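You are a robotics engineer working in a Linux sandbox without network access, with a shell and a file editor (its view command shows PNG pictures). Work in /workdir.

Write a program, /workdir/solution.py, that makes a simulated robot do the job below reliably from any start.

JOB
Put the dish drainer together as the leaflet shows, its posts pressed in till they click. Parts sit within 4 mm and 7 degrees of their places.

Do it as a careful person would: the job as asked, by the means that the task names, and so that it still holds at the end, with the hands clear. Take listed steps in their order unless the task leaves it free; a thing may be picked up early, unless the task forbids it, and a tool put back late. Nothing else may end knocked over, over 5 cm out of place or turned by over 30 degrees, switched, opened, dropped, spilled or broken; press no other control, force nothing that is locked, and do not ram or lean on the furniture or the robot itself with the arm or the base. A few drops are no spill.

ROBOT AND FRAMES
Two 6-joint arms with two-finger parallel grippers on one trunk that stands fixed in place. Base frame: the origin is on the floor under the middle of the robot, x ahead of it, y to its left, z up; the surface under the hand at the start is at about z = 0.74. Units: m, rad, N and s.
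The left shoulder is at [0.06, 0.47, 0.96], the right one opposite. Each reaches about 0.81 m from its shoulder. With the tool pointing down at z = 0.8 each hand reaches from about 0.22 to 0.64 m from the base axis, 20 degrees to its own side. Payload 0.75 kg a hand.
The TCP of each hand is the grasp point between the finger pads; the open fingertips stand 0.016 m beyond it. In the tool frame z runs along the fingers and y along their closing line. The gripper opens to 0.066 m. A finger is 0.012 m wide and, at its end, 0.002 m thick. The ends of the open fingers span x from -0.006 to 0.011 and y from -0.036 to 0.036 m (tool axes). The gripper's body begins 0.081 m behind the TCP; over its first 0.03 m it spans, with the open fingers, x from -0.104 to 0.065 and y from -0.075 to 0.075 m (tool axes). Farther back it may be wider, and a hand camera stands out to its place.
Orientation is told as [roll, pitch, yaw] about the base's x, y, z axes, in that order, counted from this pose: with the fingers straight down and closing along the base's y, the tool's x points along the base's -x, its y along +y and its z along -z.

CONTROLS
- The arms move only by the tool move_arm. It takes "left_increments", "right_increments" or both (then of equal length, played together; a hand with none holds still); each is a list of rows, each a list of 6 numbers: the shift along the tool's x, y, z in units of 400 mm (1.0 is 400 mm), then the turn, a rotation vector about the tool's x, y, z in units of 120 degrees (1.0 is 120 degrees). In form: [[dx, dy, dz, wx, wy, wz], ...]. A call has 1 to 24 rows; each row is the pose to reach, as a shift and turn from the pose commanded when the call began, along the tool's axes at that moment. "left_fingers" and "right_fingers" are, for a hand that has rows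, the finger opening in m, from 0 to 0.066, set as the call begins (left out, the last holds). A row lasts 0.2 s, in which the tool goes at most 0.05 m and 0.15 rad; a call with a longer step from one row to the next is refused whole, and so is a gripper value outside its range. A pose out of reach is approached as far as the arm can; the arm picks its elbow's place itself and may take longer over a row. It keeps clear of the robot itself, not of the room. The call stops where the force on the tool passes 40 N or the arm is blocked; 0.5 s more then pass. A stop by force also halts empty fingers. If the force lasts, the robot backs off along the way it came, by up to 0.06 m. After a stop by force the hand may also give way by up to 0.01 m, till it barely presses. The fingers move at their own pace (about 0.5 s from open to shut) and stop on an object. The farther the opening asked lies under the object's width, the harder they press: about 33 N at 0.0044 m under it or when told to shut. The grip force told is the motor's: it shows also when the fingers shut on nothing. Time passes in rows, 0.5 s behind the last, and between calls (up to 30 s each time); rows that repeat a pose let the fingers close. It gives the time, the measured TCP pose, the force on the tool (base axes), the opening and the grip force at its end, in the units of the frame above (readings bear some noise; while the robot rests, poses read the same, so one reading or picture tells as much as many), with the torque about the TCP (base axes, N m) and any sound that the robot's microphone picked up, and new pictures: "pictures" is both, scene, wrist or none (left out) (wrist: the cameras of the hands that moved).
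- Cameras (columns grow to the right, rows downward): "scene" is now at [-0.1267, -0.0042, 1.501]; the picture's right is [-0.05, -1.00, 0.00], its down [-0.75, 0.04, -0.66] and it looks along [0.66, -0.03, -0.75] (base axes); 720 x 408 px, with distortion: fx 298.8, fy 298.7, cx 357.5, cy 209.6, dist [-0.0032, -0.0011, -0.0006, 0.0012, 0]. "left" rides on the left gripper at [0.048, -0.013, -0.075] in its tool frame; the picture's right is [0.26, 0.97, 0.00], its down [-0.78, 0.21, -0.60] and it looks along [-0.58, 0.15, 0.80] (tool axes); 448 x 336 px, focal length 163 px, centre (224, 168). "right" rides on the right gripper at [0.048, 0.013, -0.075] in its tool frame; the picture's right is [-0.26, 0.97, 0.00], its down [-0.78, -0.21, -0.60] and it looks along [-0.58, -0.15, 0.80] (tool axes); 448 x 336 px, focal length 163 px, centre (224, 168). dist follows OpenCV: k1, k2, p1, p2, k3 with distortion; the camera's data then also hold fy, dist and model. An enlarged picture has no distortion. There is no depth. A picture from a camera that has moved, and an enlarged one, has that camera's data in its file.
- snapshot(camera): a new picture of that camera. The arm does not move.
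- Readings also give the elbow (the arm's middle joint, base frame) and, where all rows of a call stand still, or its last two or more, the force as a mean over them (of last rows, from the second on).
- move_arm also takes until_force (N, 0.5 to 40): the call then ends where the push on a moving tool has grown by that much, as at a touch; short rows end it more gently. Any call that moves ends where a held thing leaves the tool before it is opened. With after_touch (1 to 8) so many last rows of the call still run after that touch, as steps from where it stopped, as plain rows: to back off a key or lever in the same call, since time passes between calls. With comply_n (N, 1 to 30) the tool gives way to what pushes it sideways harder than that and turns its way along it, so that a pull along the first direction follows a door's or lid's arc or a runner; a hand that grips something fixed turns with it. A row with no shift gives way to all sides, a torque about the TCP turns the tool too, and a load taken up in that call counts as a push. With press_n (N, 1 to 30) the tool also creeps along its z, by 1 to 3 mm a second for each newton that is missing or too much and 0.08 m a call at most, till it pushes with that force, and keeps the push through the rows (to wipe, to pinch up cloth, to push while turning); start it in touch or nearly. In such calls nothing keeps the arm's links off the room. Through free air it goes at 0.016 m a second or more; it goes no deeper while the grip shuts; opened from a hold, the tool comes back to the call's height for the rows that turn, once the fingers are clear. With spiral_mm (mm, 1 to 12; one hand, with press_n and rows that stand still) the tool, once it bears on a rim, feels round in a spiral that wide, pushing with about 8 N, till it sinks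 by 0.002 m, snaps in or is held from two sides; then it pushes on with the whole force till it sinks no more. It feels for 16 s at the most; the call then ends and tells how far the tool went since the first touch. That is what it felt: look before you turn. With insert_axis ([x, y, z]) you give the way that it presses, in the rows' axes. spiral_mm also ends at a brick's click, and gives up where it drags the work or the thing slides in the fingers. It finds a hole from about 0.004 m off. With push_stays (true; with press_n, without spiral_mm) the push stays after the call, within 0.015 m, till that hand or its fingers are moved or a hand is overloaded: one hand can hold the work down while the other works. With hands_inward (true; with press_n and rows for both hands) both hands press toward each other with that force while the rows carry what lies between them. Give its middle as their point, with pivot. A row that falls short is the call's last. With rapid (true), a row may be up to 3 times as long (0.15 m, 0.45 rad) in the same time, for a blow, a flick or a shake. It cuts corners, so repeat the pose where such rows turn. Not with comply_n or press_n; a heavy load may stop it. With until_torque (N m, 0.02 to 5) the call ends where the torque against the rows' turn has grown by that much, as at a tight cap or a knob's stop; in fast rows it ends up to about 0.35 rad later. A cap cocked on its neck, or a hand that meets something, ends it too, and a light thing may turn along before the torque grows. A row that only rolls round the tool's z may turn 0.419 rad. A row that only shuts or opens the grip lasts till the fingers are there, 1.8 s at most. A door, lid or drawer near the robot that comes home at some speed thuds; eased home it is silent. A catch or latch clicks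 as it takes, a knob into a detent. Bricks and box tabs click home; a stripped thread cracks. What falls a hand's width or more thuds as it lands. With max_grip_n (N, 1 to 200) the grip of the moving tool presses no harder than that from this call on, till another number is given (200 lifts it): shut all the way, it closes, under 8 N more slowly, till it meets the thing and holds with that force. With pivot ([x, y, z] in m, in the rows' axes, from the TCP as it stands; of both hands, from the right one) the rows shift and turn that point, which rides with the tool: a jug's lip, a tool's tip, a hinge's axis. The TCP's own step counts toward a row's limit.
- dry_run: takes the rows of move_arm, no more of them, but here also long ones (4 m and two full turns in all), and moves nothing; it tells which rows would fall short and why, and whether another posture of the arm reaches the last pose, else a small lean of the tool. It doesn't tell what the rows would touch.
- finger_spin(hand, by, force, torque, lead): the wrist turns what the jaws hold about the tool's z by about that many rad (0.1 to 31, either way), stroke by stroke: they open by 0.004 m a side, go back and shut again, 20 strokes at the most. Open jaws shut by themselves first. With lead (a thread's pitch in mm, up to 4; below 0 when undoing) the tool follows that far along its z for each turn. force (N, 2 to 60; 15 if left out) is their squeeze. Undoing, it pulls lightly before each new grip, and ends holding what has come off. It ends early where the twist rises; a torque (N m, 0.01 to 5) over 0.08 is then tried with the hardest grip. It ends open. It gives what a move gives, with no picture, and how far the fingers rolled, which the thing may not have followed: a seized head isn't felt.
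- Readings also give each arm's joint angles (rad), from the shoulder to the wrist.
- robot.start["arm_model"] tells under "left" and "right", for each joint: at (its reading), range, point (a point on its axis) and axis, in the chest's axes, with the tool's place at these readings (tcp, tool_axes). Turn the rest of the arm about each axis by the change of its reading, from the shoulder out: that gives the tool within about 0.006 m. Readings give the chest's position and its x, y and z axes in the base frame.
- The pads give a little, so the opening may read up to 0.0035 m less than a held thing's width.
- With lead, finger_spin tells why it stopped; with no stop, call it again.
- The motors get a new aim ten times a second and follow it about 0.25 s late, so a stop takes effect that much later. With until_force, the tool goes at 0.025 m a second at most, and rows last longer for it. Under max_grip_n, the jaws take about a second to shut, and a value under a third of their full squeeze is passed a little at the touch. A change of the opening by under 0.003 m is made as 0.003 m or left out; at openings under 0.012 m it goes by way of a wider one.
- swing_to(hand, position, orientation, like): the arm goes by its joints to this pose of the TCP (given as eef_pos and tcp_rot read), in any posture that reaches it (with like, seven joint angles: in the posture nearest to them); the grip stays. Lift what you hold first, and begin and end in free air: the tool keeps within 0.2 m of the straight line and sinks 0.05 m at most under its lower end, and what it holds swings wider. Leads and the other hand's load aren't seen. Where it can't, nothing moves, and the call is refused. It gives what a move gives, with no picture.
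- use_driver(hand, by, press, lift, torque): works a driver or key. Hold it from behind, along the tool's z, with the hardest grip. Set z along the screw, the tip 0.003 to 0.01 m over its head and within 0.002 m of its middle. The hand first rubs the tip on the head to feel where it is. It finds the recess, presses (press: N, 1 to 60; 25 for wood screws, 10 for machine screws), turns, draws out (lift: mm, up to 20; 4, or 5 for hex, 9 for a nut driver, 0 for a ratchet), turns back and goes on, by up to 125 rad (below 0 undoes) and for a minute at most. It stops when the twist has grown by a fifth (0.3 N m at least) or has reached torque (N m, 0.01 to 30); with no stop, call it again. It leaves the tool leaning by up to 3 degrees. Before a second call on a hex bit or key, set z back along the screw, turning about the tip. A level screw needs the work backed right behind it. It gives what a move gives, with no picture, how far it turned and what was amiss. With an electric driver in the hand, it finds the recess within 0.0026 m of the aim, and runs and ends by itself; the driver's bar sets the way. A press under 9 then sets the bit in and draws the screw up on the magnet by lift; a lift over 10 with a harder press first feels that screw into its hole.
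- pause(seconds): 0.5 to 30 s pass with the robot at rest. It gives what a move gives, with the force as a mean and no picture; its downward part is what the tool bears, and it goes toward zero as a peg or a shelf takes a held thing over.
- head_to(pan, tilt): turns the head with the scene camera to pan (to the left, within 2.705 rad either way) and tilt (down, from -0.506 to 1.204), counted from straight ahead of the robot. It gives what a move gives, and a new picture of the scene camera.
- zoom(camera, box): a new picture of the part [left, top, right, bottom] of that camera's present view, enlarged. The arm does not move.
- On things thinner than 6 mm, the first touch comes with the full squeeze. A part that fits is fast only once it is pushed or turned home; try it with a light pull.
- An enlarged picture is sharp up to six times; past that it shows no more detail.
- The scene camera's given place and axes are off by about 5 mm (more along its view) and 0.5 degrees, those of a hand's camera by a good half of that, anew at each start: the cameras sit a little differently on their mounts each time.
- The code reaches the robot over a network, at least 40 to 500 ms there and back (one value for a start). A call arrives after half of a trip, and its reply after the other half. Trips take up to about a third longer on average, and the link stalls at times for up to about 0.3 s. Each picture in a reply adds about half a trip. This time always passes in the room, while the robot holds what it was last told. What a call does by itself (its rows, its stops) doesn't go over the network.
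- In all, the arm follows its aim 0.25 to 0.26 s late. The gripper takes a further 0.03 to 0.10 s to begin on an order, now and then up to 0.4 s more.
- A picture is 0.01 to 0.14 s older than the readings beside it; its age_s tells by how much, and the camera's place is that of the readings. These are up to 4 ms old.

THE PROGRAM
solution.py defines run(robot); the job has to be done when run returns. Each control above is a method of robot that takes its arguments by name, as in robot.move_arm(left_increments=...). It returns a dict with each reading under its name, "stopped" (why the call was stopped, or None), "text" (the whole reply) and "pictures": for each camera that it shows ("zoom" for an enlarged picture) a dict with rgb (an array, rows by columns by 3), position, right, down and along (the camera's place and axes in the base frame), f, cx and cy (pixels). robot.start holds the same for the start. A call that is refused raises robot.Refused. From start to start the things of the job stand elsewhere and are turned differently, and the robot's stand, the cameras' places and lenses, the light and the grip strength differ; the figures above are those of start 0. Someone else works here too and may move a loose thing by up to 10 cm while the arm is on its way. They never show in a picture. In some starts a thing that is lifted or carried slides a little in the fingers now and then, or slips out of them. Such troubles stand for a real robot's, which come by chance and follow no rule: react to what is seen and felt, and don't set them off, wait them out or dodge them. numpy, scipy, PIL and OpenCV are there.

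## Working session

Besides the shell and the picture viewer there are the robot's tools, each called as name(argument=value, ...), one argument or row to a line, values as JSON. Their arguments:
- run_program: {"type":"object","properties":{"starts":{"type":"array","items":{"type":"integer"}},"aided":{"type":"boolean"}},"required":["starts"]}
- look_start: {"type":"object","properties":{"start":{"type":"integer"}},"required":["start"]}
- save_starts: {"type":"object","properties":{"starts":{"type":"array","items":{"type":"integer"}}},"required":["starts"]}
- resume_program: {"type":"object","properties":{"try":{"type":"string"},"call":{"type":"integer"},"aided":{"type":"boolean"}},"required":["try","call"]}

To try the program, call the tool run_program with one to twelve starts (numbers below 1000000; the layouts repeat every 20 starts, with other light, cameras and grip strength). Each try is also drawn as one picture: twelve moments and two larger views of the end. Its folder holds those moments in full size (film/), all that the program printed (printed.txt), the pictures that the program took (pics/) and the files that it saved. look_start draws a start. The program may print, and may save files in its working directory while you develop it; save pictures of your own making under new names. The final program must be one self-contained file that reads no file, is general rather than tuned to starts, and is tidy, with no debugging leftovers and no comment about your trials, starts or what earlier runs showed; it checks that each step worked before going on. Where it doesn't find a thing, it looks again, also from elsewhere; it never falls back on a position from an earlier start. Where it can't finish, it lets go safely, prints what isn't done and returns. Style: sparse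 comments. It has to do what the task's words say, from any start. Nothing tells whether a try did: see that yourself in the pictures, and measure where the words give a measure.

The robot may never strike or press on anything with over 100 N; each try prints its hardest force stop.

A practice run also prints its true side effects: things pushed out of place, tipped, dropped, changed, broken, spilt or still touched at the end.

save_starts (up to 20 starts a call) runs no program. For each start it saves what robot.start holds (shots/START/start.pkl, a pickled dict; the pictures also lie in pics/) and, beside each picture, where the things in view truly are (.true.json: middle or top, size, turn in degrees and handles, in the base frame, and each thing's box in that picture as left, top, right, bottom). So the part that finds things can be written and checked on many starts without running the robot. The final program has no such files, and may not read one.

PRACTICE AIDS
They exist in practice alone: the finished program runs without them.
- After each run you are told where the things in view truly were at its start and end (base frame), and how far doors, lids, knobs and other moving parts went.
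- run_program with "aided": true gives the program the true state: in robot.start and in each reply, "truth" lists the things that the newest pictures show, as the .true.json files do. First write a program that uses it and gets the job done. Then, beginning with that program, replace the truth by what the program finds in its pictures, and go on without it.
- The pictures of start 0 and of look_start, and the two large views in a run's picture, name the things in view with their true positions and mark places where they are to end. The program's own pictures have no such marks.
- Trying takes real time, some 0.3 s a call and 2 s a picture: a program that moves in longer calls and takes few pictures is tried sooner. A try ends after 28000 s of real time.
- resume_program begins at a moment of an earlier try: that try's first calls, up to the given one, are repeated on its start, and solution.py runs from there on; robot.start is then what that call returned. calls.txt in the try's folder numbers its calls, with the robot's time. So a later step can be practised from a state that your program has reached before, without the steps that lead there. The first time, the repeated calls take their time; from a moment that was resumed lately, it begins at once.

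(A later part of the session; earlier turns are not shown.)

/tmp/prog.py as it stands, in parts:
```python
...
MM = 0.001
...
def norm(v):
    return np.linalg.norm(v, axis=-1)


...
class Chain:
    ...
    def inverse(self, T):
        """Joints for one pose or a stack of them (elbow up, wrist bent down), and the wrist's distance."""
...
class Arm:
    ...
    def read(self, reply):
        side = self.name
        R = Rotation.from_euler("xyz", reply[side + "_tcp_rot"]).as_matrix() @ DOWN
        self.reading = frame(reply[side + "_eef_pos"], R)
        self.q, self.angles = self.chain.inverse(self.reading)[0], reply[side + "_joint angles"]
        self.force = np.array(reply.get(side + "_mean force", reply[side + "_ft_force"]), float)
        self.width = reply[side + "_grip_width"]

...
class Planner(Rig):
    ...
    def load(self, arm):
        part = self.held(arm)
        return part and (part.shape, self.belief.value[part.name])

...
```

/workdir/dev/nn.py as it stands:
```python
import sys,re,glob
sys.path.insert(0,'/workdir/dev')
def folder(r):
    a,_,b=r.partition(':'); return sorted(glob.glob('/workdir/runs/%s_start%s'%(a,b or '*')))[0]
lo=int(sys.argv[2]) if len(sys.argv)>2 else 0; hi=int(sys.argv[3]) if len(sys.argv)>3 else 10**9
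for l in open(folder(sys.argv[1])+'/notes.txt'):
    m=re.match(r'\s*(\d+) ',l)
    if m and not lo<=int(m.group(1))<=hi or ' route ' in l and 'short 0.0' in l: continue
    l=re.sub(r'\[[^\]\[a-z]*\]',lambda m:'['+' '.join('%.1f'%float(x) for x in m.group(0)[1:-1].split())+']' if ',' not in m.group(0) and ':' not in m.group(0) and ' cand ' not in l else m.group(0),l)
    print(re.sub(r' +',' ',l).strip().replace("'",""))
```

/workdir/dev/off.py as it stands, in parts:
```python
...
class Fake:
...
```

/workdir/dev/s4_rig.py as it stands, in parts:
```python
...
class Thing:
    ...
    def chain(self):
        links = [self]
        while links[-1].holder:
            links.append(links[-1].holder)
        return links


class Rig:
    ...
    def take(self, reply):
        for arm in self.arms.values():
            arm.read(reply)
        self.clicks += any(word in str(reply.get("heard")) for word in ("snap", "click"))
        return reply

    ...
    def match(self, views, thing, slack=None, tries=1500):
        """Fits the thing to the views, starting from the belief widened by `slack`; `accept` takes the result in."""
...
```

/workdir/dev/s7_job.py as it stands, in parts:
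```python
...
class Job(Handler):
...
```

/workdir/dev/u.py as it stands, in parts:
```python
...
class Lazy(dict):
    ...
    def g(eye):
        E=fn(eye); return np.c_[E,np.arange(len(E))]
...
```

```bash
cd /workdir/dev; python nn.py 037:170 648 873 | cut -c1-150
```

```text
649 watch post board s0.74 n235 m79 x0.3
652 see post board [scene] 0 s0.78 n215 m80 x0.5
652 see post 1 [right, scene] 0 s0.93 n69 m29 x1.1
661 grip 12.4 [-0.5 1.8 0.8] [0.3 -0.0 -0.0]
662 draw h 0.0 [0.0 0.0] [0.0 0.0 0.0] [4.4 2.7 -0.1] [3.0 -28.1 -10.0 0.3 3.3 0.6]
663 draw h 1.7 [1.0 0.0] [0.0 -0.2 0.2] [1.5 0.7 -3.5] [2.8 -54.3 -6.7 -3.6 0.5 0.8]
664 draw h 7.7 [0.2 -0.9] [-0.3 -0.0 0.2] [6.3 4.6 -2.9] [2.8 -50.7 -5.3 -7.1 -0.5 1.4]
665 draw h 9.6 [0.2 -0.7] [-0.1 -0.1 -0.2] [3.7 2.4 -2.8] [3.1 -53.1 -6.8 -7.7 4.9 2.4]
666 draw h 17.0 [-0.7 -1.8] [-0.4 0.1 -0.2] [4.9 3.6 -2.0] [3.0 -47.1 -5.9 -10.2 6.4 4.3]
668 see post board [right, scene] 0 s0.75 n276 m94 x0.7
668 host moved [0.2 0.5 -0.8] [-0.1 0.2 -0.1]
669 draw h 19.7 [-0.7 -0.9] [-0.2 0.1 -0.1] [3.8 2.9 -2.2] [3.3 -48.9 -7.1 -8.7 10.3 1.1]
670 draw h 22.5 [1.1 1.8] [0.3 -0.0 0.2] [1.8 1.3 -2.4] [2.8 -49.9 -11.4 -5.0 4.8 -2.5]
672 see post board [right, scene] 0 s0.75 n279 m95 x0.8
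672 host moved [0.2 0.5 -0.5] [-0.1 0.2 -0.1]
673 plan [5.5 right 59, 0.7 left 6]
673 DELIVER post 1 5.55 False
675 watch base s0.76 n328 m120 x0.5
679 see base [right, scene, left] 0 s0.78 n432 m155 x1.1
679 see post 1 [right, scene, left] 0 s0.82 n135 m46 x0.9
679 standing [3.9 28.3 1.1]
685 feed over 7.5 off 0.8 [0.8 0.2] [0.0 0.0 0.0] [8.4 8.8 -1.8] [0.0 -56.1 -6.1 1.8 -0.4 -0.0]
686 feed over 1.9 off 1.4 [1.4 -0.5] [0.3 -0.4 -0.2] [-8.3 -7.2 1.0] [0.4 -27.6 22.8 -6.9 -22.3 7.9]
687 feed over 0.8 off 3.8 [-2.3 -3.0] [-0.6 0.5 0.3] [4.9 4.5 8.8] [-0.7 -10.1 16.5 2.8 6.6 -10.0]
688 feed over 0.8 off 1.2 [-0.8 -0.9] [0.1 0.1 0.0] [1.3 1.2 10.1] [-0.2 -9.8 22.6 -2.4 4.4 -2.8]
689 feed over 0.3 off 1.0 [0.5 0.8] [0.3 0.1 0.1] [6.8 6.1 10.0] [-0.9 3.1 -3.2 2.3 20.4 -7.5]
692 see base [right, scene, left] 0 s0.71 n424 m132 x0.4
692 see post 1 [right, scene, left] 0 s0.71 n124 m32 x3.6
692 standing [4.4 13.3 3.3]
692 feed over 0.3 off 4.4 [-2.9 -3.3] [-2.5 2.2 0.1] [6.8 6.1 10.0] [-0.9 3.1 -3.2 2.3 20.4 -7.5]
693 feed over 0.2 off 1.3 [-0.8 -1.0] [-1.7 1.7 -0.2] [1.6 1.5 10.8] [-0.5 3.2 4.8 -1.3 16.2 -2.1]
694 feed over 0.2 off 0.9 [-0.6 -0.7] [-1.7 1.6 -0.2] [0.4 0.6 10.2] [-0.6 4.7 2.3 -2.1 21.9 -2.2]
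695 feed over -0.3 off 1.9 [1.0 1.7] [-0.9 1.1 -0.1] [-6.8 -6.2 8.4] [-1.5 1.8 14.6 9.6 1.3 -13.3]
696 feed over -0.1 off 0.8 [0.0 0.8] [-1.2 1.4 -0.1] [1.4 1.1 10.1] [-1.0 2.4 10.2 9.0 -0.3 -9.3]
697 feed over -0.1 off 1.3 [-1.2 -0.5] [-1.8 1.6 -0.1] [6.2 4.6 11.3] [0.3 3.3 3.6 3.3 10.3 -3.6]
698 feed over -0.1 off 1.2 [-1.1 -0.5] [-1.8 1.6 -0.1] [5.4 4.2 11.2] [0.2 3.9 2.4 4.7 16.4 -3.2]
703 see base [right, scene, left] 0 s0.75 n432 m143 x0.8
703 see post 1 [right, scene, left] 0 s0.53 n129 m19 x4.0
703 see post 1 [right, scene, left] 1 s0.74 n125 m36 x1.1
703 standing [6.6 27.3 8.2]
708 TEXT stopped in row 1 (right hand): the arm was blocked; the commanded pose is now the measured one []
708 glide blocked [4.7 5.4 -0.7]
708 feed over 103.8 off 9.6 [-6.0 -7.5] [-6.3 6.4 -0.5] [4.7 5.4 -0.7] [0.0 0.0 0.0 0.0 0.0 0.0]
709 feed over 120.0 off 6.1 [-4.3 -4.3] [-6.1 6.7 -0.5] [-4.9 -5.1 -1.1] [-0.7 28.3 2.5 5.1 -9.4 -2.5]
710 feed over 116.3 off 1.3 [-0.7 -1.1] [-5.3 5.7 -0.5] [-4.4 -4.5 -1.1] [-0.6 24.6 14.3 4.7 -16.1 -3.9]
711 feed over 87.8 off 1.6 [1.2 1.0] [-4.1 4.4 -0.3] [7.0 6.8 -0.7] [-1.1 12.3 -37.0 7.4 21.3 -8.1]
712 feed over 102.1 off 2.1 [0.9 -1.9] [-5.0 5.1 -0.9] [-3.9 -3.4 -0.4] [-0.6 27.6 12.3 -6.2 -13.5 7.0]
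713 feed over 72.3 off 3.5 [2.3 2.6] [-3.3 4.1 -0.6] [7.6 6.8 -1.1] [-1.4 11.6 -34.3 3.9 18.4 -0.4]
714 feed over 60.8 off 4.1 [3.0 2.7] [-3.1 3.7 -0.8] [8.2 7.6 -0.3] [-0.2 3.1 -13.3 -3.2 5.4 7.6]
715 feed over 55.9 off 4.2 [3.4 2.5] [-3.1 3.5 -0.8] [6.3 6.2 -0.8] [-0.5 1.2 -6.8 -4.3 -3.4 7.7]
716 feed over 65.1 off 1.0 [0.3 1.0] [-3.8 4.3 -0.4] [0.6 0.8 -1.1] [-0.5 11.7 5.6 1.5 -8.9 -1.4]
717 feed over 62.0 off 0.7 [-0.1 0.7] [-3.8 4.3 -0.3] [6.2 6.2 -0.3] [-0.9 7.7 8.0 4.7 -8.4 -4.1]
718 feed over 61.8 off 0.5 [-0.4 0.3] [-3.9 4.4 -0.3] [5.8 5.4 0.2] [-0.8 8.7 9.0 5.2 -8.8 -3.5]
719 feed over 55.0 off 1.0 [0.5 0.9] [-3.6 4.1 -0.3] [7.4 6.7 -0.3] [-1.1 6.4 -1.4 5.7 -1.5 -3.0]
720 feed over 57.7 off 0.6 [0.2 0.5] [-3.8 4.3 -0.3] [-3.3 -3.5 -1.6] [-0.8 13.0 -2.7 5.1 -4.3 -2.5]
721 feed over 56.7 off 0.1 [0.0 0.1] [-3.9 4.3 -0.4] [0.4 0.1 -1.0] [-0.7 14.0 -1.6 3.7 -2.4 -0.2]
722 feed over 56.0 off 0.5 [-0.4 -0.4] [-4.0 4.4 -0.4] [5.9 5.6 0.2] [-0.7 13.3 1.2 3.3 -2.2 0.2]
723 feed over 48.3 off 1.8 [1.2 1.4] [-3.6 4.0 -0.4] [1.9 1.3 -1.0] [-0.7 13.1 -13.6 4.3 3.5 -0.7]
724 feed over 42.0 off 2.3 [1.7 1.5] [-3.4 3.7 -0.3] [7.4 7.2 -0.1] [-0.8 5.6 1.2 4.2 -4.5 -1.1]
725 feed over 44.1 off 1.0 [1.0 0.4] [-3.7 4.0 -0.4] [1.9 2.2 -0.3] [-1.1 7.6 6.0 3.8 -9.5 -1.3]
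726 feed over 44.3 off 1.2 [1.1 0.6] [-3.7 4.0 -0.4] [-0.2 -0.3 -1.3] [-1.0 11.5 3.7 3.0 -12.7 -1.1]
727 feed over 49.9 off 2.5 [-1.4 -2.1] [-4.3 4.7 -0.4] [3.5 3.6 0.3] [-1.1 15.6 10.5 1.1 -8.6 0.6]
728 feed over 40.4 off 1.3 [1.3 0.2] [-3.8 3.9 -0.5] [1.0 0.9 -1.0] [-0.6 14.2 -5.5 -3.4 -2.1 3.5]
729 feed over 56.4 off 3.6 [-2.1 -2.9] [-4.6 4.9 -0.5] [-5.7 -5.1 -0.1] [-1.1 21.4 27.3 -1.9 -21.7 0.7]
730 feed over 35.4 off 5.1 [3.7 3.5] [-2.9 3.3 -0.4] [4.7 3.9 -0.3] [-1.5 13.6 -2.1 2.0 5.5 -1.9]
731 feed over 41.2 off 2.6 [2.2 1.4] [-3.4 3.7 -0.6] [-5.4 -4.5 -0.7] [-0.8 17.6 8.2 -3.9 -14.9 3.3]
732 feed over 41.9 off 1.5 [1.3 0.8] [-3.5 3.8 -0.5] [-2.2 -1.8 0.0] [-0.5 14.8 19.6 -5.1 -25.1 3.5]
733 feed over 51.2 off 3.3 [-2.7 -2.0] [-4.3 5.0 -0.5] [-5.3 -4.7 -0.2] [-0.9 22.5 28.4 -1.1 -20.7 2.6]
734 feed over 44.9 off 1.7 [1.0 1.3] [-3.3 3.9 -0.6] [2.7 2.3 1.0] [-0.7 15.5 38.8 -1.3 -19.9 3.4]
735 feed over 37.0 off 4.0 [2.8 3.0] [-3.0 3.5 -0.6] [-1.1 -0.8 -0.1] [-1.1 19.4 13.9 0.3 -10.7 3.2]
736 feed over 36.0 off 3.6 [2.4 2.8] [-3.0 3.5 -0.6] [2.3 2.0 0.2] [-0.8 15.7 22.7 0.8 -23.5 3.5]
737 feed over 21.5 off 4.0 [3.2 2.3] [-3.1 3.2 -0.4] [7.0 6.8 -0.0] [-0.8 8.8 -6.6 -3.1 4.6 1.9]
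751 see base [right, scene, left] 0 s0.78 n386 m131 x0.7
751 see post 1 [right, scene, left] 0 s0.78 n124 m43 x3.5
751 standing [9.3 105.1 9.3]
753 TEXT stopped in row 3 (right hand): the force on the tool passed its limit at 40 N (the readings are from after the stop); the commanded pose is n
753 glide blocked [6.9 5.4 -1.2]
753 feed over 82.8 off 4.9 [4.6 1.8] [-3.7 3.7 0.2] [6.9 5.4 -1.2] [0.0 0.0 0.0 0.0 0.0 0.0]
754 feed over 106.3 off 1.6 [0.7 -1.5] [-5.1 5.3 0.1] [-1.9 -1.8 -0.8] [0.1 23.0 18.8 -2.5 -15.2 1.1]
755 feed over 111.1 off 1.9 [-0.3 -1.8] [-5.3 5.6 0.1] [-6.1 -5.5 -0.8] [0.2 24.9 32.1 -3.5 -21.1 -0.2]
756 feed over 91.6 off 0.8 [0.7 -0.4] [-4.4 4.9 0.1] [1.5 1.3 -1.2] [0.1 10.6 10.3 -4.7 -1.9 2.1]
757 feed over 92.1 off 0.7 [-0.0 -0.7] [-4.4 5.0 0.1] [1.7 1.8 -0.6] [0.1 4.5 27.6 -5.0 -10.7 2.0]
758 feed over 96.0 off 0.8 [-0.6 -0.6] [-4.5 5.2 0.1] [1.0 1.1 0.1] [0.1 4.5 43.7 -3.1 -21.5 0.9]
759 feed over 75.0 off 2.3 [1.4 1.8] [-3.5 4.2 0.0] [6.7 5.9 -0.9] [0.9 -3.1 5.2 -5.7 3.0 5.3]
760 feed over 92.7 off 3.2 [-3.1 -0.7] [-4.6 5.7 0.3] [-2.4 -2.3 -0.0] [0.5 9.3 28.8 3.4 -11.1 -1.1]
761 feed over 81.8 off 4.6 [4.2 1.8] [-3.7 4.0 -0.1] [3.4 3.1 -1.2] [-0.3 24.0 -16.5 -6.6 7.0 5.6]
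762 feed over 72.4 off 4.0 [2.5 3.2] [-3.2 4.1 0.2] [2.4 2.1 -1.0] [-0.2 15.3 -7.5 0.6 1.8 1.1]
763 feed over 72.2 off 1.0 [0.6 0.8] [-3.8 4.5 0.0] [4.6 4.0 -0.1] [0.8 12.1 4.7 -4.6 0.3 6.3]
764 feed over 89.0 off 2.0 [-1.6 -1.3] [-4.6 5.4 0.1] [-6.1 -5.4 -0.8] [0.1 24.0 31.2 -1.3 -20.8 4.2]
765 feed over 80.5 off 1.4 [-1.2 -0.7] [-4.3 5.1 0.1] [4.4 4.1 0.8] [0.3 20.7 17.4 -1.4 -5.9 4.2]
766 feed over 85.6 off 1.5 [-1.2 -0.8] [-4.5 5.3 0.0] [-5.1 -4.5 -0.8] [0.3 28.7 21.2 -1.3 -10.2 5.9]
767 feed over 75.7 off 0.7 [-0.6 -0.4] [-4.2 4.9 -0.0] [4.2 4.4 0.8] [0.8 18.7 17.3 -3.7 -1.9 7.9]
768 feed over 80.4 off 0.6 [-0.5 -0.4] [-4.2 4.9 -0.1] [-4.0 -3.4 -1.1] [1.2 22.9 28.4 -5.2 -13.3 9.9]
769 feed over 70.1 off 0.7 [0.4 0.6] [-3.8 4.5 0.0] [4.6 4.6 0.5] [0.8 15.4 19.0 -2.8 -5.3 7.1]
770 feed over 70.1 off 0.9 [0.7 0.6] [-3.8 4.4 -0.0] [-1.7 -1.3 -0.8] [0.9 18.5 17.7 -4.1 -8.0 8.5]
771 feed over 76.5 off 0.9 [-0.7 -0.6] [-4.2 4.9 -0.0] [-2.9 -2.7 -0.5] [0.6 22.0 31.7 -2.4 -16.4 7.2]
772 feed over 63.0 off 2.8 [1.9 2.0] [-3.5 4.0 -0.1] [2.0 1.3 -0.5] [1.7 22.3 0.2 -6.8 -2.2 12.0]
773 feed over 73.2 off 1.4 [-1.4 -0.0] [-4.2 4.8 0.4] [-0.2 -0.5 0.0] [0.6 23.8 27.0 4.7 -16.4 -2.6]
774 feed over 52.7 off 2.7 [1.1 2.5] [-3.3 3.9 0.4] [6.5 5.8 -0.3] [0.9 10.3 1.4 4.8 2.2 -1.2]
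775 feed over 63.6 off 1.3 [-1.3 0.0] [-4.0 4.7 0.4] [-4.9 -4.5 -0.8] [0.7 20.8 12.4 7.6 -9.3 -1.4]
776 feed over 62.2 off 1.8 [-1.1 -1.4] [-4.4 4.5 0.4] [4.9 4.4 0.3] [1.1 18.4 15.8 1.8 -5.5 1.4]
777 feed over 58.0 off 0.8 [0.0 -0.8] [-4.1 4.3 0.4] [1.4 0.9 -0.3] [0.3 20.2 6.0 3.0 0.7 -1.1]
778 feed over 66.2 off 2.5 [-1.4 -2.0] [-4.6 4.8 0.5] [-6.2 -5.6 -0.7] [0.1 29.7 13.1 3.4 -5.4 -2.4]
779 feed over 64.5 off 1.2 [-0.3 -1.2] [-4.3 4.5 0.4] [-6.6 -5.7 -0.9] [-0.2 28.4 18.2 2.9 -10.9 -2.9]
780 feed over 49.7 off 1.5 [1.4 0.6] [-3.7 3.8 0.4] [6.3 5.8 0.1] [0.5 14.2 10.4 -0.7 -3.5 -1.1]
781 feed over 49.3 off 1.4 [1.3 0.4] [-3.7 3.9 0.5] [4.6 4.2 -0.3] [-0.1 16.7 8.3 1.1 -5.1 -4.9]
782 feed over 47.5 off 1.7 [1.6 0.5] [-3.6 3.8 0.5] [5.9 6.2 -0.3] [-0.4 18.4 4.3 0.2 -5.8 -5.1]
788 TEXT stopped in row 3 (right hand): the force on the tool passed its limit at 40 N (the readings are from after the stop); the commanded pose is n
788 glide blocked [-2.9 -1.5 0.1]
791 see base [right, scene, left] 0 s0.72 n419 m126 x0.8
791 see post 1 [right, scene, left] 0 s0.59 n135 m26 x1.5
791 see post 1 [right, scene, left] 1 s0.60 n137 m29 x0.8
791 see post 1 [right, scene, left] 2 s0.54 n141 m24 x1.8
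791 standing [9.0 109.8 5.2]
792 ADRIFT [-2.9 91.5 -175.7 -8.1 97.1 8.5] [0.3 0.1 0.6]
796 TEXT stopped in row 3 (right hand): the force on the tool passed its limit at 40 N (the readings are from after the stop); the commanded pose is n
796 glide blocked [-2.3 -1.9 0.2]
796 feed over 96.2 off 17.0 [11.8 12.1] [-2.2 2.4 -0.4] [-2.3 -1.9 0.2] [0.0 0.0 0.0 0.0 0.0 0.0]
797 feed over 85.2 off 10.4 [7.0 7.6] [-3.0 3.1 -0.4] [-0.7 -0.7 -1.1] [0.7 -13.1 -14.8 -2.0 11.5 3.5]
798 feed over 92.7 off 5.2 [3.5 3.9] [-4.1 4.1 -0.4] [-2.5 -2.2 -0.3] [0.8 -5.3 1.2 -3.0 -5.0 6.0]
799 feed over 97.3 off 0.8 [0.4 0.8] [-4.9 4.9 -0.4] [2.5 2.3 0.6] [1.1 -8.7 17.9 -3.8 -7.8 6.9]
800 feed over 90.6 off 1.8 [1.1 1.5] [-4.6 4.6 -0.3] [3.6 3.7 0.6] [0.5 -7.5 1.8 -0.9 -1.2 4.8]
801 feed over 71.2 off 2.8 [2.4 1.6] [-4.1 3.9 -0.4] [6.8 6.4 -0.6] [0.6 -18.1 -30.3 -6.4 24.1 10.6]
802 feed over 61.9 off 1.7 [0.8 1.5] [-4.1 3.9 0.1] [6.0 5.4 -0.5] [0.2 -14.8 -13.9 -0.0 13.9 0.6]
803 feed over 51.0 off 2.4 [1.4 2.0] [-3.9 3.6 0.0] [-2.3 -1.7 -1.4] [0.9 -15.2 -14.6 -3.2 8.9 4.8]
804 feed over 41.7 off 2.6 [1.3 2.3] [-3.8 3.5 0.2] [0.8 0.7 -1.3] [0.6 -12.4 -16.8 0.3 11.5 2.0]
805 feed over 51.2 off 3.4 [-2.3 -2.4] [-5.1 4.5 0.1] [2.6 2.5 -0.9] [0.6 -3.4 -13.0 -4.0 8.8 4.9]
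806 feed over 36.3 off 1.3 [1.1 0.7] [-4.2 3.5 0.2] [7.0 5.9 -0.4] [1.1 -13.4 -12.9 -6.2 14.6 4.9]
807 feed over 43.3 off 3.9 [-3.0 -2.5] [-5.0 4.6 0.2] [1.1 1.5 -0.2] [0.9 -7.9 -7.9 -5.0 9.3 5.4]
808 feed over 33.7 off 1.1 [-1.0 -0.5] [-4.5 4.0 0.2] [5.3 5.3 -0.8] [1.2 -11.5 -20.6 -5.6 20.0 5.6]
809 feed over 44.2 off 2.5 [-2.4 -0.7] [-4.6 4.5 0.1] [-5.9 -5.4 -1.2] [1.1 1.3 -10.5 -0.5 7.9 6.0]
810 feed over 50.9 off 3.4 [-2.3 -2.5] [-5.0 4.6 0.1] [-5.4 -4.6 -0.3] [0.8 3.0 10.3 -2.6 -4.2 5.5]
811 feed over 34.2 off 1.9 [1.3 1.4] [-3.9 3.4 0.2] [5.0 4.4 0.1] [0.9 -9.2 -2.2 -1.0 5.7 1.9]
812 feed over 29.9 off 2.0 [1.6 1.2] [-4.0 3.4 0.2] [-1.3 -0.7 -0.6] [0.5 -7.8 -14.5 -1.1 5.0 1.5]
813 feed over 29.8 off 1.7 [-0.5 -1.6] [-4.7 3.8 0.1] [6.2 5.6 -0.3] [1.2 -12.2 -8.3 -9.3 5.4 7.4]
814 feed over 24.3 off 1.5 [0.4 -1.4] [-4.6 3.6 0.1] [7.1 6.3 -0.3] [1.0 -12.8 -19.1 -13.7 16.9 10.0]
815 feed over 30.4 off 2.5 [-2.4 -0.5] [-4.3 4.3 0.1] [5.0 4.6 -0.0] [1.0 -7.8 -6.4 -2.5 7.3 5.2]
816 feed over 25.9 off 1.5 [-0.7 1.3] [-3.9 3.9 0.2] [-4.1 -3.9 -1.6] [0.8 -4.3 -18.5 1.9 10.6 3.3]
817 feed over 34.7 off 5.2 [-3.8 -3.5] [-5.2 4.8 0.1] [-5.4 -5.2 0.1] [0.8 1.5 -9.1 -3.2 7.2 6.5]
818 feed over 41.9 off 5.9 [-4.2 -4.2] [-5.2 4.8 0.1] [-7.5 -6.9 0.3] [0.6 0.7 20.3 -2.2 -8.6 4.3]
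819 feed over 13.5 off 5.6 [4.1 3.9] [-3.1 2.6 0.2] [5.5 5.3 -1.1] [0.4 -12.5 -17.1 -0.2 11.3 0.8]
820 feed over 17.1 off 0.6 [0.6 0.1] [-4.1 3.5 0.2] [-0.1 -0.1 -1.0] [0.5 -9.1 -18.0 -2.7 7.3 2.4]
821 feed over 30.4 off 5.6 [-4.1 -3.8] [-5.1 4.7 0.1] [-6.6 -5.6 -0.5] [0.7 -2.1 3.6 -3.8 -4.7 5.2]
822 feed over 14.0 off 0.3 [0.3 -0.2] [-4.2 3.5 0.1] [6.6 6.0 -0.1] [1.1 -11.1 -15.2 -7.7 14.5 7.1]
823 feed over 17.2 off 3.6 [-2.3 -2.8] [-4.9 4.3 0.2] [4.5 4.5 -0.4] [0.4 -4.0 -22.9 -7.1 16.6 4.4]
824 feed over 16.3 off 3.4 [-2.3 -2.5] [-4.8 4.3 0.2] [-0.8 -0.8 -0.6] [0.2 -5.4 -17.1 -6.3 18.0 3.4]
825 feed over 30.3 off 5.5 [-4.9 -2.5] [-4.8 4.9 0.2] [-8.2 -7.3 -0.1] [0.3 3.3 13.5 3.8 -6.3 -1.9]
836 TROUBLE the post 1 does not go in
839 see base [scene] 0 s0.76 n329 m118 x0.6
840 see hoop board [scene] 0 s0.74 n351 m128 x1.2
841 see post board [scene] 0 s0.70 n284 m91 x0.9
843 examine [0.39, 0.30, 0.87, 0.89, 0.90, 0.89, 0.27, 0.41, 0.16]
843 plan [7.5 right 59, 5.4 right 2, 0.7 left 6]
843 DELIVER post 1 7.50 False
848 see base [right, scene, left] 0 s0.79 n393 m147 x1.3
848 see post 1 [right, scene, left] 0 s0.84 n135 m51 x1.5
848 standing [6.3 46.7 2.9]
853 feed over 5.6 off 0.6 [0.0 -0.6] [0.0 -0.0 -0.4] [-1.5 -1.4 0.2] [-2.2 7.4 7.8 -4.7 5.2 4.9]
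854 feed over 4.0 off 0.8 [0.4 0.7] [0.2 -0.1 -0.4] [1.9 2.3 1.0] [-1.7 10.2 2.5 -4.1 6.0 5.2]
855 feed over 3.5 off 0.3 [-0.2 -0.3] [-0.1 0.0 -0.5] [0.6 0.8 1.1] [-0.9 11.2 2.7 -7.2 0.1 7.3]
856 feed over 2.5 off 0.8 [-0.6 -0.6] [-0.1 0.1 -0.4] [2.0 2.0 0.9] [-1.3 11.5 2.8 -4.3 1.8 3.4]
857 feed over 1.2 off 0.9 [-0.7 -0.5] [-0.2 0.1 -0.4] [-1.3 -0.6 1.5] [-0.9 11.8 2.7 -3.5 3.2 2.0]
858 feed over -1.7 off 0.5 [0.4 0.3] [-0.1 0.0 -0.4] [2.4 2.1 1.3] [-1.4 14.4 -6.2 0.4 8.7 -0.9]
859 feed over -4.5 off 0.3 [0.3 0.1] [-0.1 -0.0 -0.3] [-5.7 -4.8 0.7] [-1.9 10.6 -3.3 2.0 -4.2 -4.5]
862 see base [right, scene, left] 0 s0.68 n480 m136 x1.1
862 see post 1 [right, scene, left] 0 s0.84 n117 m44 x0.8
862 standing [0.4 8.8 0.1]
872 see post 1 [scene, right] 0 s0.88 n104 m38 x1.6
872 PLACED post 1 [0.2 1.1 0.6]
872 plan [3.1 left 3]
872 plan [3.1 left 3]
872 FETCH post 1 left 3.14 lean 50 [-1.1 0.0 88.9]
```

```bash
cd /workdir/dev; cat > k15.py <<'EOF'
from off import *
L=load(sys.argv[1]); g=Job(Fake(L[0][2])); a=g.arms[sys.argv[2]]; print('l1+l2',norm(a.chain.upper)+a.chain.fore,norm(a.chain.upper),a.chain.fore,a.chain.range.T)
for i in range(int(sys.argv[3]),int(sys.argv[4])):
    n,k,r,v=L[i]
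    if 'left_eef_pos' in r:
        g.take(r); inc=np.array(k.get(a.name+'_increments',[[0]*6]))
        print(i,n[:4],'rows',len(inc),'far %.4f'%a.chain.inverse(a.reading)[1],'q',np.round(a.q,3).tolist(),'told',r[a.name+'_joint angles'][1],r[a.name+'_joint angles'][3],'z %.0f'%(a.reading[2,3]/MM),'inc',inc[-1][:3]*400,inc[-1][3:]*120, (r['stopped'] or '')[:60])
EOF
python k15.py 037:170 right 676 712
```

```text
l1+l2 0.6058771205304275 0.30583574005100095 0.3000413804794266 [[-3.05 -1.82  0.03 -3.05 -1.83 -3.05]
 [ 3.05  1.22  3.11  3.05  2.2   3.05]]
676 move rows 4 far 0.5921 q [0.745, 1.101, 0.624, 0.15, 0.504, -0.167] told 1.101 0.623 z 876 inc [29.35 -1.09 34.93] [-0.06 -0.35  0.21] 
680 move rows 3 far 0.5935 q [0.745, 1.122, 0.6, 0.142, 0.483, -0.166] told 1.124 0.595 z 874 inc [ 1.97 -1.01  5.73] [ 0.56 -0.96 -0.41] 
681 move rows 2 far 0.5918 q [0.748, 1.129, 0.628, 0.13, 0.476, -0.158] told 1.129 0.627 z 857 inc [16.51  0.76  5.18] [ 0.14  2.05 -0.04] 
682 move rows 3 far 0.5936 q [0.749, 1.124, 0.599, 0.122, 0.505, -0.147] told 1.122 0.6 z 869 inc [-37.28   0.07 -23.08] [ 0.21 -3.17 -0.18] 
683 move rows 2 far 0.5936 q [0.75, 1.133, 0.599, 0.116, 0.495, -0.144] told 1.133 0.599 z 864 inc [34.54 -0.45 19.76] [0.02 2.59 0.04] 
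684 move rows 2 far 0.5932 q [0.75, 1.132, 0.605, 0.115, 0.488, -0.144] told 1.133 0.602 z 863 inc [-27.64  -0.33 -16.93] [ 0.09 -2.48 -0.13] 
685 move rows 2 far 0.5924 q [0.75, 1.119, 0.619, 0.117, 0.48, -0.146] told 1.119 0.616 z 868 inc [-4.03 -0.04 -2.89] [-0.04 -0.29  0.01] 
686 move rows 4 far 0.5941 q [0.75, 1.14, 0.59, 0.125, 0.496, -0.154] told 1.141 0.586 z 862 inc [32.34  0.15 18.05] [-0.06  2.53  0.11] 
687 move rows 4 far 0.5937 q [0.751, 1.144, 0.597, 0.114, 0.463, -0.137] told 1.145 0.595 z 862 inc [13.71 -0.19  7.92] [ 0.03  1.04 -0.09] 
688 move rows 4 far 0.5941 q [0.75, 1.144, 0.591, 0.116, 0.483, -0.146] told 1.143 0.593 z 861 inc [ 3.5   0.1  -0.03] [-0.05  1.   -0.22] 
689 move rows 4 far 0.5925 q [0.751, 1.131, 0.617, 0.11, 0.472, -0.141] told 1.133 0.613 z 861 inc [ 1.13  0.05 -0.  ] [-0.02  0.33 -0.05] 
693 move rows 4 far 0.5930 q [0.75, 1.131, 0.609, 0.111, 0.496, -0.147] told 1.129 0.611 z 861 inc [ 4.01  0.24 -0.04] [-0.09  1.15 -0.18] 
694 move rows 4 far 0.5929 q [0.75, 1.129, 0.611, 0.111, 0.497, -0.147] told 1.129 0.611 z 861 inc [ 1.15  0.06 -0.  ] [-0.02  0.33 -0.05] 
695 move rows 4 far 0.5936 q [0.751, 1.132, 0.599, 0.098, 0.521, -0.136] told 1.131 0.602 z 860 inc [ 0.81  0.03 -0.  ] [-0.01  0.23 -0.04] 
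696 move rows 4 far 0.5933 q [0.751, 1.132, 0.603, 0.102, 0.511, -0.139] told 1.131 0.602 z 860 inc [-2.44 -0.03 -0.01] [ 0.02 -0.7   0.17] 
697 move rows 4 far 0.5929 q [0.75, 1.131, 0.61, 0.11, 0.495, -0.144] told 1.131 0.609 z 860 inc [-0.97  0.17  0.  ] [-0.03 -0.28  0.17] 
698 move rows 4 far 0.5929 q [0.75, 1.13, 0.611, 0.11, 0.495, -0.144] told 1.129 0.611 z 860 inc [ 1.07  0.35 -0.  ] [-0.09  0.31  0.09] 
699 move rows 2 far 0.5914 q [0.749, 1.118, 0.634, 0.114, 0.486, -0.149] told 1.119 0.63 z 861 inc [-24.71  -0.65 -13.96] [ 0.2  -2.72 -0.11] 
700 move rows 4 far 0.5930 q [0.749, 1.109, 0.609, 0.106, 0.526, -0.139] told 1.11 0.606 z 872 inc [-31.75  -0.11 -22.  ] [ 0.03 -2.04 -0.14] 
704 move rows 4 far 0.5997 q [0.751, 1.156, 0.481, 0.08, 0.676, -0.111] told 1.155 0.483 z 872 inc [38.56  2.05 20.73] [-0.2   7.41  0.19] 
705 move rows 3 far 0.6039 q [0.754, 1.098, 0.358, 0.067, 0.764, -0.097] told 1.1 0.354 z 957 inc [3.29 1.54 3.73] [-0.04  1.4  -0.11] 
706 move rows 9 far 0.6030 q [0.754, 1.137, 0.39, 0.074, 0.721, -0.108] told 1.136 0.389 z 921 inc [31.19  1.67 22.94] [-0.18 -0.55 -0.35] 
707 move rows 6 far 0.6048 q [0.754, 1.08, 0.317, 0.077, 0.786, -0.109] told 1.087 0.3 z 987 inc [-22.91   2.09 -11.58] [-0.66 -0.26 -0.6 ] 
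708 move rows 11 far 0.6043 q [0.754, 1.098, 0.339, 0.079, 0.792, -0.111] told 1.105 0.325 z 962 inc [42.17  1.19 28.81] [-0.04  0.19 -0.16] stopped in row 1 (right hand): the arm was blocked; the comm
709 move rows 5 far 0.6043 q [0.754, 1.071, 0.339, 0.071, 0.819, -0.109] told 1.077 0.325 z 978 inc [ 5.09 -0.01  0.94] [-0.02  1.19 -0.1 ] 
710 move rows 4 far 0.6045 q [0.754, 1.075, 0.33, 0.071, 0.846, -0.107] told 1.077 0.326 z 974 inc [5.81 0.43 0.93] [-0.13  1.41  0.  ] 
711 move rows 4 far 0.6032 q [0.755, 1.088, 0.385, 0.068, 0.809, -0.103] told 1.091 0.377 z 946 inc [ 1.62 -0.05  1.01] [ 0.01  0.21 -0.01] 
```

```bash
cd /workdir/dev; cat > k16.py <<'EOF'
from off import *
import re
R=[]
for d in sorted(glob.glob('/workdir/runs/03[13467]_*')):
    try: L=pickle.load(open(d+'/log.pkl','rb'))
    except Exception: continue
    if 'arm_model' not in L[0][2] or L[0][2]['clock']>0: continue
    g=Job(Fake(L[0][2])); N=open(d+'/notes.txt').read().split('\n'); cur=None; side=None
    for l in N:
        m=re.match(r'\s*(\d+) +(\S+) ?(.*)',l)
        if not m: continue
        i,w,rest=int(m.group(1)),m.group(2),m.group(3)
        if w=='FETCH': side='left' if ' left ' in rest else 'right'; lean=float(rest.split('lean ')[1].split()[0])
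        if w=='DELIVER': cur=dict(run=d.split('/')[-1],i=i,name=rest.split()[0],n=0,bear=0,far=None,looks=0,lean=lean); R.append(cur)
        if w=='standing' and cur: cur['looks']+=1
        if w=='feed' and cur:
            if cur['far'] is None:
                j=max(k for k in range(i+1) if 'left_eef_pos' in L[k][2]); g.take(L[j][2]); a=g.arms[side]; cur['far']=a.chain.inverse(a.reading)[1]
            cur['n']+=1; cur['bear']+=float(rest.split('[')[3].split(']')[0].split()[2])>4.5
R=[r for r in R if r['far']]
for name in ('hoop','sponge','cutlery','divider','post'):
    for lo,hi in ((0,.5),(.5,.55),(.55,.575),(.575,.587),(.587,.7)):
        S=[r for r in R if r['name']==name and lo<=r['far']<hi]
        if S: print(name,lo,hi,'n',len(S),'steps %.1f'%np.mean([r['n'] for r in S]),'bore %.2f'%np.mean([r['bear']>0 for r in S]),'long %.2f'%np.mean([r['bear']>3 for r in S]),'retry %.2f'%np.mean([r['looks']>3 for r in S]))
print([(r['run'],r['i'],r['name'],'%.3f'%r['far'],r['lean'],r['bear']) for r in R if r['looks']>3])
print([(r['run'][4:],r['name'],'%.3f'%r['far'],r['lean'],r['n'],r['bear']) for r in R if r['far']>.587])
EOF
python k16.py
```

```text
hoop 0 0.5 n 96 steps 11.4 bore 0.06 long 0.05 retry 0.03
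hoop 0.5 0.55 n 55 steps 10.4 bore 0.00 long 0.00 retry 0.00
hoop 0.55 0.575 n 18 steps 9.4 bore 0.00 long 0.00 retry 0.00
hoop 0.575 0.587 n 1 steps 11.0 bore 0.00 long 0.00 retry 0.00
sponge 0 0.5 n 4 steps 10.0 bore 0.00 long 0.00 retry 0.00
sponge 0.5 0.55 n 13 steps 10.9 bore 0.15 long 0.00 retry 0.00
sponge 0.55 0.575 n 11 steps 10.4 bore 0.09 long 0.00 retry 0.00
cutlery 0 0.5 n 7 steps 10.0 bore 0.00 long 0.00 retry 0.00
cutlery 0.5 0.55 n 15 steps 10.2 bore 0.07 long 0.07 retry 0.00
cutlery 0.55 0.575 n 10 steps 9.6 bore 0.10 long 0.00 retry 0.00
divider 0 0.5 n 11 steps 9.1 bore 0.00 long 0.00 retry 0.00
divider 0.5 0.55 n 24 steps 8.2 bore 0.00 long 0.00 retry 0.00
divider 0.55 0.575 n 18 steps 7.5 bore 0.00 long 0.00 retry 0.00
divider 0.575 0.587 n 1 steps 7.0 bore 0.00 long 0.00 retry 0.00
post 0 0.5 n 7 steps 10.6 bore 0.00 long 0.00 retry 0.00
post 0.5 0.55 n 14 steps 11.8 bore 0.21 long 0.07 retry 0.07
post 0.55 0.575 n 83 steps 9.6 bore 0.13 long 0.00 retry 0.00
post 0.575 0.587 n 22 steps 9.8 bore 0.05 long 0.00 retry 0.00
post 0.587 0.7 n 8 steps 20.5 bore 0.12 long 0.12 retry 0.12
[('033_start108', 682, 'post', '0.507', 10.0, 10), ('037_start170', 365, 'hoop', '0.487', 10.0, 10), ('037_start170', 673, 'post', '0.592', 50.0, 10), ('037_start172', 250, 'hoop', '0.420', 30.0, 11), ('037_start172', 987, 'hoop', '0.430', 34.0, 14)]
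[('start84', 'post', '0.588', 50.0, 7, 0), ('start99', 'post', '0.587', 45.0, 11, 0), ('start102', 'post', '0.589', 50.0, 12, 0), ('start124', 'post', '0.587', 50.0, 8, 0), ('start135', 'post', '0.590', 45.0, 5, 0), ('start138', 'post', '0.588', 50.0, 8, 0), ('start162', 'post', '0.590', 50.0, 11, 0), ('start170', 'post', '0.592', 50.0, 102, 10)]
```

```bash
cd /workdir/dev; python nn.py 037:172 255 316 | cut -c1-130; echo; python nn.py 037:172 940 1142 | grep -v -E "feed|draw|sink" | cut -c1-130
```

```text
257 see base [left, scene, right] 0 s0.80 n663 m221 x1.0
257 see hoop 4 [left, scene, right] 0 s0.59 n179 m39 x1.3
257 see hoop 4 [left, scene, right] 1 s0.56 n170 m33 x1.0
257 see hoop 4 [left, scene, right] 2 s0.64 n171 m42 x0.7
257 standing [3.7 35.7 0.2]
262 feed over 7.7 off 1.5 [0.8 -1.1] [-0.3 -0.1 0.2] [1.2 -1.5 -2.2] [0.4 -40.3 -12.9 -2.6 -1.1 1.2]
263 feed over 7.3 off 0.9 [0.6 -0.5] [-0.1 -0.0 -0.1] [-2.2 3.2 0.7] [-0.4 -3.2 -11.8 -3.8 -4.1 -0.9]
264 feed over 4.9 off 0.9 [0.7 -0.5] [-0.3 -0.2 -0.1] [-1.8 2.9 0.9] [-0.2 -7.3 -6.7 -10.4 -9.3 6.2]
265 feed over 4.7 off 0.5 [0.4 0.2] [-0.2 -0.1 0.1] [-0.8 1.5 0.8] [-0.4 -4.7 -7.1 -11.2 -8.7 8.8]
266 feed over 3.2 off 0.8 [0.2 0.7] [-0.1 -0.1 0.0] [-1.5 1.8 0.9] [-0.3 -5.2 -5.9 -12.8 -7.8 9.1]
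267 feed over 3.0 off 1.8 [-0.7 1.6] [-0.0 0.0 0.1] [-0.8 0.6 1.0] [-0.5 -4.5 -3.4 -11.2 -7.6 8.5]
268 feed over 2.0 off 2.1 [-1.2 1.7] [0.2 0.1 0.0] [-0.3 0.1 1.1] [0.6 -2.7 -5.7 -7.1 -1.3 2.8]
269 feed over 0.5 off 3.1 [-1.6 2.5] [0.2 0.1 0.1] [-0.0 -1.2 1.2] [0.9 -4.1 -3.4 -5.1 2.6 1.8]
270 feed over -0.4 off 2.2 [-1.1 1.7] [-0.0 0.0 0.2] [-0.9 1.3 3.0] [0.8 -5.0 -4.4 -1.7 5.5 1.8]
271 feed over -0.5 off 2.1 [-1.1 1.6] [-0.0 0.0 0.2] [-1.4 0.4 5.1] [0.8 -1.9 -4.2 -1.3 5.8 3.7]
272 feed over -1.3 off 0.6 [-0.5 0.4] [-0.2 -0.1 0.0] [-0.1 0.7 2.6] [0.9 -3.0 -4.1 1.8 7.9 1.5]
273 feed over -1.6 off 0.5 [0.2 0.4] [-0.2 -0.2 -0.0] [-2.9 2.6 5.2] [0.2 -0.4 -2.9 -2.4 -5.9 5.0]
274 feed over -1.8 off 0.6 [0.2 0.5] [-0.2 -0.2 -0.0] [-2.0 0.6 6.7] [0.0 -0.8 -2.6 -3.5 -4.6 4.4]
277 see base [left, scene, right] 0 s0.79 n606 m201 x1.0
277 see hoop 4 [left, scene, right] 0 s0.68 n153 m42 x1.2
277 standing [1.4 16.0 0.1]
277 feed over -2.0 off 1.4 [0.1 1.1] [0.0 0.1 0.4] [-2.0 0.6 6.7] [0.0 -0.8 -2.6 -3.5 -4.6 4.4]
278 feed over -2.1 off 1.0 [0.5 0.6] [0.0 -0.0 0.3] [-3.0 1.8 4.4] [0.1 -0.2 -2.9 -6.8 3.6 11.0]
279 feed over -2.1 off 1.3 [0.4 1.2] [0.1 0.2 0.1] [-3.5 1.4 6.9] [-2.9 1.9 -2.8 -2.0 -4.3 2.8]
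280 feed over -2.0 off 1.3 [0.2 1.2] [0.2 0.3 0.1] [-3.5 1.3 8.5] [-3.6 2.1 -3.9 -0.6 6.2 -0.5]
281 feed over -2.2 off 0.6 [0.3 -0.4] [-0.1 0.3 -0.1] [-2.2 0.9 4.8] [-4.0 1.6 -3.8 -1.6 4.3 -1.2]
282 feed over -2.4 off 1.0 [0.6 -0.6] [-0.2 0.2 -0.1] [-3.7 2.4 5.4] [-3.8 1.1 -2.6 -6.6 0.9 2.1]
283 feed over -2.3 off 0.5 [0.3 -0.4] [-0.3 0.5 -0.1] [-3.4 1.5 5.5] [-5.9 0.4 -3.1 -2.4 -5.2 -3.3]
284 feed over -2.3 off 0.4 [0.3 -0.2] [-0.3 0.5 -0.0] [-4.3 2.3 6.4] [-5.9 0.4 -3.1 -3.9 -6.2 -2.0]
290 see base [left, scene, right] 0 s0.81 n637 m217 x1.5
290 see hoop 4 [left, scene, right] 0 s0.69 n160 m44 x0.7
290 standing [1.8 29.9 0.7]
291 feed over 9.2 off 1.3 [-0.5 1.1] [-0.0 0.5 0.2] [-1.8 1.2 0.2] [-0.8 -4.9 -7.0 -1.1 -4.2 0.7]
292 feed over 8.3 off 1.8 [-0.3 1.6] [0.1 0.5 0.2] [-0.3 0.1 1.3] [-1.2 -3.8 -6.5 -1.4 -2.3 1.3]
293 feed over 7.1 off 1.2 [-0.5 1.0] [-0.0 0.5 0.1] [-0.4 0.7 0.9] [-1.3 -3.5 -6.1 -0.2 -2.8 0.2]
294 feed over 6.0 off 1.6 [-0.6 1.3] [-0.0 0.5 0.2] [-0.3 0.4 1.3] [-1.0 -2.9 -5.6 0.1 -0.8 2.4]
295 feed over 3.2 off 0.5 [-0.2 0.4] [-0.1 0.2 -0.0] [-0.9 0.9 0.7] [0.6 -4.9 -4.8 -4.4 -0.1 4.2]
296 feed over 2.0 off 0.3 [-0.2 0.1] [-0.2 0.2 -0.1] [-0.5 0.4 0.9] [0.0 -4.8 -3.8 -3.8 -4.7 3.1]
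297 feed over 0.1 off 0.8 [-0.7 0.5] [-0.1 0.3 -0.1] [-0.2 0.4 1.1] [0.2 -5.9 -4.5 0.6 -1.5 -1.6]
298 feed over -0.9 off 1.2 [-0.9 0.6] [-0.1 0.4 -0.1] [-0.0 -0.4 1.6] [-0.4 -5.2 -5.0 4.9 -0.7 -7.8]
299 feed over -1.5 off 1.5 [-1.2 1.0] [-0.1 0.4 -0.0] [-1.1 0.0 3.0] [0.1 -4.0 -3.5 5.3 -0.4 -6.2]
300 feed over -1.7 off 1.5 [-1.0 1.1] [-0.1 0.4 -0.0] [-1.7 1.3 5.2] [-0.4 -1.2 -3.0 6.1 -1.4 -6.6]
301 feed over -1.7 off 1.4 [-0.6 1.1] [-0.1 0.4 0.1] [0.1 -0.2 4.1] [-0.8 -0.2 -4.8 11.5 6.9 -11.4]
302 feed over -5.3 off 3.2 [3.1 -0.2] [-0.3 -0.2 0.1] [-2.5 1.1 3.7] [-2.5 0.4 -9.0 0.4 6.5 -3.7]
305 see base [left, scene, right] 0 s0.77 n577 m184 x1.0
305 see hoop 4 [left, scene, right] 0 s0.67 n157 m36 x1.7
305 standing [1.4 13.4 1.2]
306 sink h 13.1 [1.5 -0.0] [0.3 1.2 -0.5] [0.2 -2.5 0.9]
307 sink h 10.1 [3.5 2.9] [0.5 0.8 -0.2] [-8.9 4.3 9.7]
315 see hoop 4 [scene, left] 0 s0.54 n154 m16 x2.2
315 see hoop 4 [scene, left] 1 s0.55 n160 m12 x1.1
315 PLACED hoop 4 [2.2 -0.0 0.7]
315 plan [0.3 left 11]
315 FETCH hoop 5 left 0.35 lean 10 [0.0 44.1 79.9]

940 see post 4 [scene, right] 0 s0.80 n126 m28 x1.4
940 PLACED post 4 [0.8 0.3 0.7]
944 see base [scene] 0 s0.66 n289 m86 x0.4
945 see hoop board [scene] 0 s0.71 n351 m114 x0.4
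946 see post board [scene] 0 s0.63 n299 m80 x1.5
947 see cutlery cup [scene] 0 s0.75 n313 m61 x0.8
948 see sponge dish [scene] 0 s0.90 n225 m53 x0.4
949 see hoop 1 [scene] 0 s0.77 n128 m23 x1.2
950 see hoop 2 [scene] 0 s0.76 n128 m24 x0.4
951 see hoop 3 [scene] 0 s0.73 n130 m27 x0.2
952 see hoop 4 [scene] 0 s0.49 n128 m8 x1.4
952 see hoop 4 [scene] 1 s0.58 n162 m9 x2.8
953 see hoop 5 [scene] 0 s0.74 n128 m28 x0.4
954 see hoop 6 [scene] 0 s0.69 n130 m23 x0.3
955 see divider 1 [scene] 0 s0.99 n40 m13 x0.3
956 see divider 2 [scene] 0 s0.99 n40 m12 x0.5
957 see post 1 [scene] 0 s0.90 n71 m24 x0.6
958 see post 2 [scene] 0 s0.82 n71 m20 x0.5
959 see post 3 [scene] 0 s0.84 n70 m20 x0.3
960 see post 4 [scene] 0 s0.89 n71 m22 x0.3
960 plan [2.8 left 6]
960 plan [2.8 left 6]
960 FETCH hoop 4 left 2.76 lean 30 [0.0 39.9 81.5]
964 see base [scene] 0 s0.75 n166 m65 x0.4
964 see hoop 4 [left, scene] 0 s0.27 n162 m-9 x2.5
964 see hoop 4 [left, scene] 1 s0.64 n148 m23 x3.1
964 plan [1.9 left 6]
964 FETCH hoop 4 left 1.92 lean 34 [0.0 39.9 81.5]
967 see base [scene] 0 s0.69 n196 m67 x0.4
967 see hoop 4 [left, scene] 0 s0.67 n150 m20 x1.5
974 grip 1.9 [-0.2 -0.1 -0.5] [0.2 -0.2 -0.1]
981 see base [left, scene] 0 s0.65 n376 m107 x0.9
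981 host moved [0.1 0.0 -0.3] [-0.1 0.1 0.0]
986 see base [left, scene] 0 s0.70 n358 m111 x0.9
986 host moved [0.1 -0.0 -0.2] [-0.0 0.0 0.1]
987 plan [1.1 left 104]
987 DELIVER hoop 4 1.06 True
991 see base [left, scene, right] 0 s0.71 n484 m149 x1.2
991 see hoop 4 [left, scene, right] 0 s0.67 n184 m44 x3.1
991 standing [1.6 38.6 2.3]
1009 see base [left, scene, right] 0 s0.64 n431 m116 x1.1
1009 see hoop 4 [left, scene, right] 0 s0.60 n146 m28 x0.6
1009 see hoop 4 [left, scene, right] 1 s0.71 n179 m50 x1.5
1009 standing [8.7 14.4 1.8]
1023 see base [left, scene, right] 0 s0.69 n493 m142 x0.9
1023 see hoop 4 [left, scene, right] 0 s0.59 n193 m37 x2.1
1023 see hoop 4 [left, scene, right] 1 s0.60 n194 m40 x0.5
1023 see hoop 4 [left, scene, right] 2 s0.63 n205 m41 x1.1
1023 standing [4.2 28.1 2.6]
1041 see base [left, scene, right] 0 s0.63 n455 m119 x0.7
1041 see hoop 4 [left, scene, right] 0 s0.58 n173 m29 x1.9
1041 see hoop 4 [left, scene, right] 1 s0.68 n172 m39 x1.0
1041 standing [8.1 12.7 1.8]
1044 see base [left, scene, right] 0 s0.65 n461 m123 x0.8
1044 see hoop 4 [left, scene, right] 0 s0.61 n172 m30 x0.3
1044 see hoop 4 [left, scene, right] 1 s0.62 n167 m34 x0.4
1044 see hoop 4 [left, scene, right] 2 s0.60 n163 m30 x0.5
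1044 standing [7.7 12.5 1.8]
1050 see base [left, scene, right] 0 s0.68 n482 m139 x0.8
1050 see hoop 4 [left, scene, right] 0 s0.65 n206 m46 x1.7
1050 see hoop 4 [left, scene, right] 1 s0.71 n207 m53 x1.2
1050 standing [8.0 23.4 2.2]
1063 see base [left, scene, right] 0 s0.64 n455 m121 x1.0
1063 see hoop 4 [left, scene, right] 0 s0.66 n188 m44 x1.2
1063 standing [1.2 12.8 1.2]
1078 see hoop 4 [scene, left] 0 s0.46 n152 m9 x1.8
1078 see hoop 4 [scene, left] 1 s0.47 n170 m6 x2.0
1078 see hoop 4 [scene, left] 0 s0.55 n170 m16 x3.4
1078 see hoop 4 [scene, left] 1 s0.45 n163 m6 x1.9
1078 TROUBLE the hoop 4 is not seen in its place
1081 see base [scene] 0 s0.66 n286 m83 x0.5
1082 see hoop board [scene] 0 s0.70 n351 m112 x0.3
1083 see post board [scene] 0 s0.62 n299 m78 x1.5
1084 see hoop 4 [scene] 0 s0.43 n130 m6 x1.2
1084 see hoop 4 [scene] 1 s0.68 n126 m24 x3.4
1084 plan [2.1 left 6]
1084 FETCH hoop 4 left 2.07 lean 29 [0.0 39.9 81.5]
1088 see base [scene] 0 s0.71 n196 m67 x0.3
1088 see hoop 4 [left, scene] 0 s0.64 n173 m23 x0.7
1088 see hoop 4 [left, scene] 1 s0.61 n160 m16 x1.5
1095 grip 4.6 [0.4 -0.2 -0.9] [-0.4 -0.0 0.1]
1103 see base [left, scene] 0 s0.68 n379 m115 x0.8
1103 host moved [-0.2 -0.1 0.0] [0.0 -0.0 0.1]
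1107 see base [left, scene] 0 s0.68 n385 m118 x1.0
1107 host moved [-0.2 -0.1 0.1] [0.0 0.0 0.1]
1108 plan [1.0 left 104]
1108 DELIVER hoop 4 1.00 True
1112 see base [left, scene, right] 0 s0.72 n491 m152 x0.9
1112 see hoop 4 [left, scene, right] 0 s0.66 n169 m45 x0.8
1112 see hoop 4 [left, scene, right] 1 s0.65 n173 m43 x0.9
1112 see hoop 4 [left, scene, right] 2 s0.66 n174 m45 x1.2
1112 standing [2.5 35.5 0.2]
1128 see base [left, scene, right] 0 s0.70 n424 m131 x0.9
1128 see hoop 4 [left, scene, right] 0 s0.68 n147 m37 x1.3
1128 standing [0.3 11.9 0.4]
1141 see hoop 4 [scene, left] 0 s0.59 n143 m16 x2.9
1141 see hoop 4 [scene, left] 1 s0.66 n136 m15 x1.2
1141 PLACED hoop 4 [1.0 -0.1 2.6]
```

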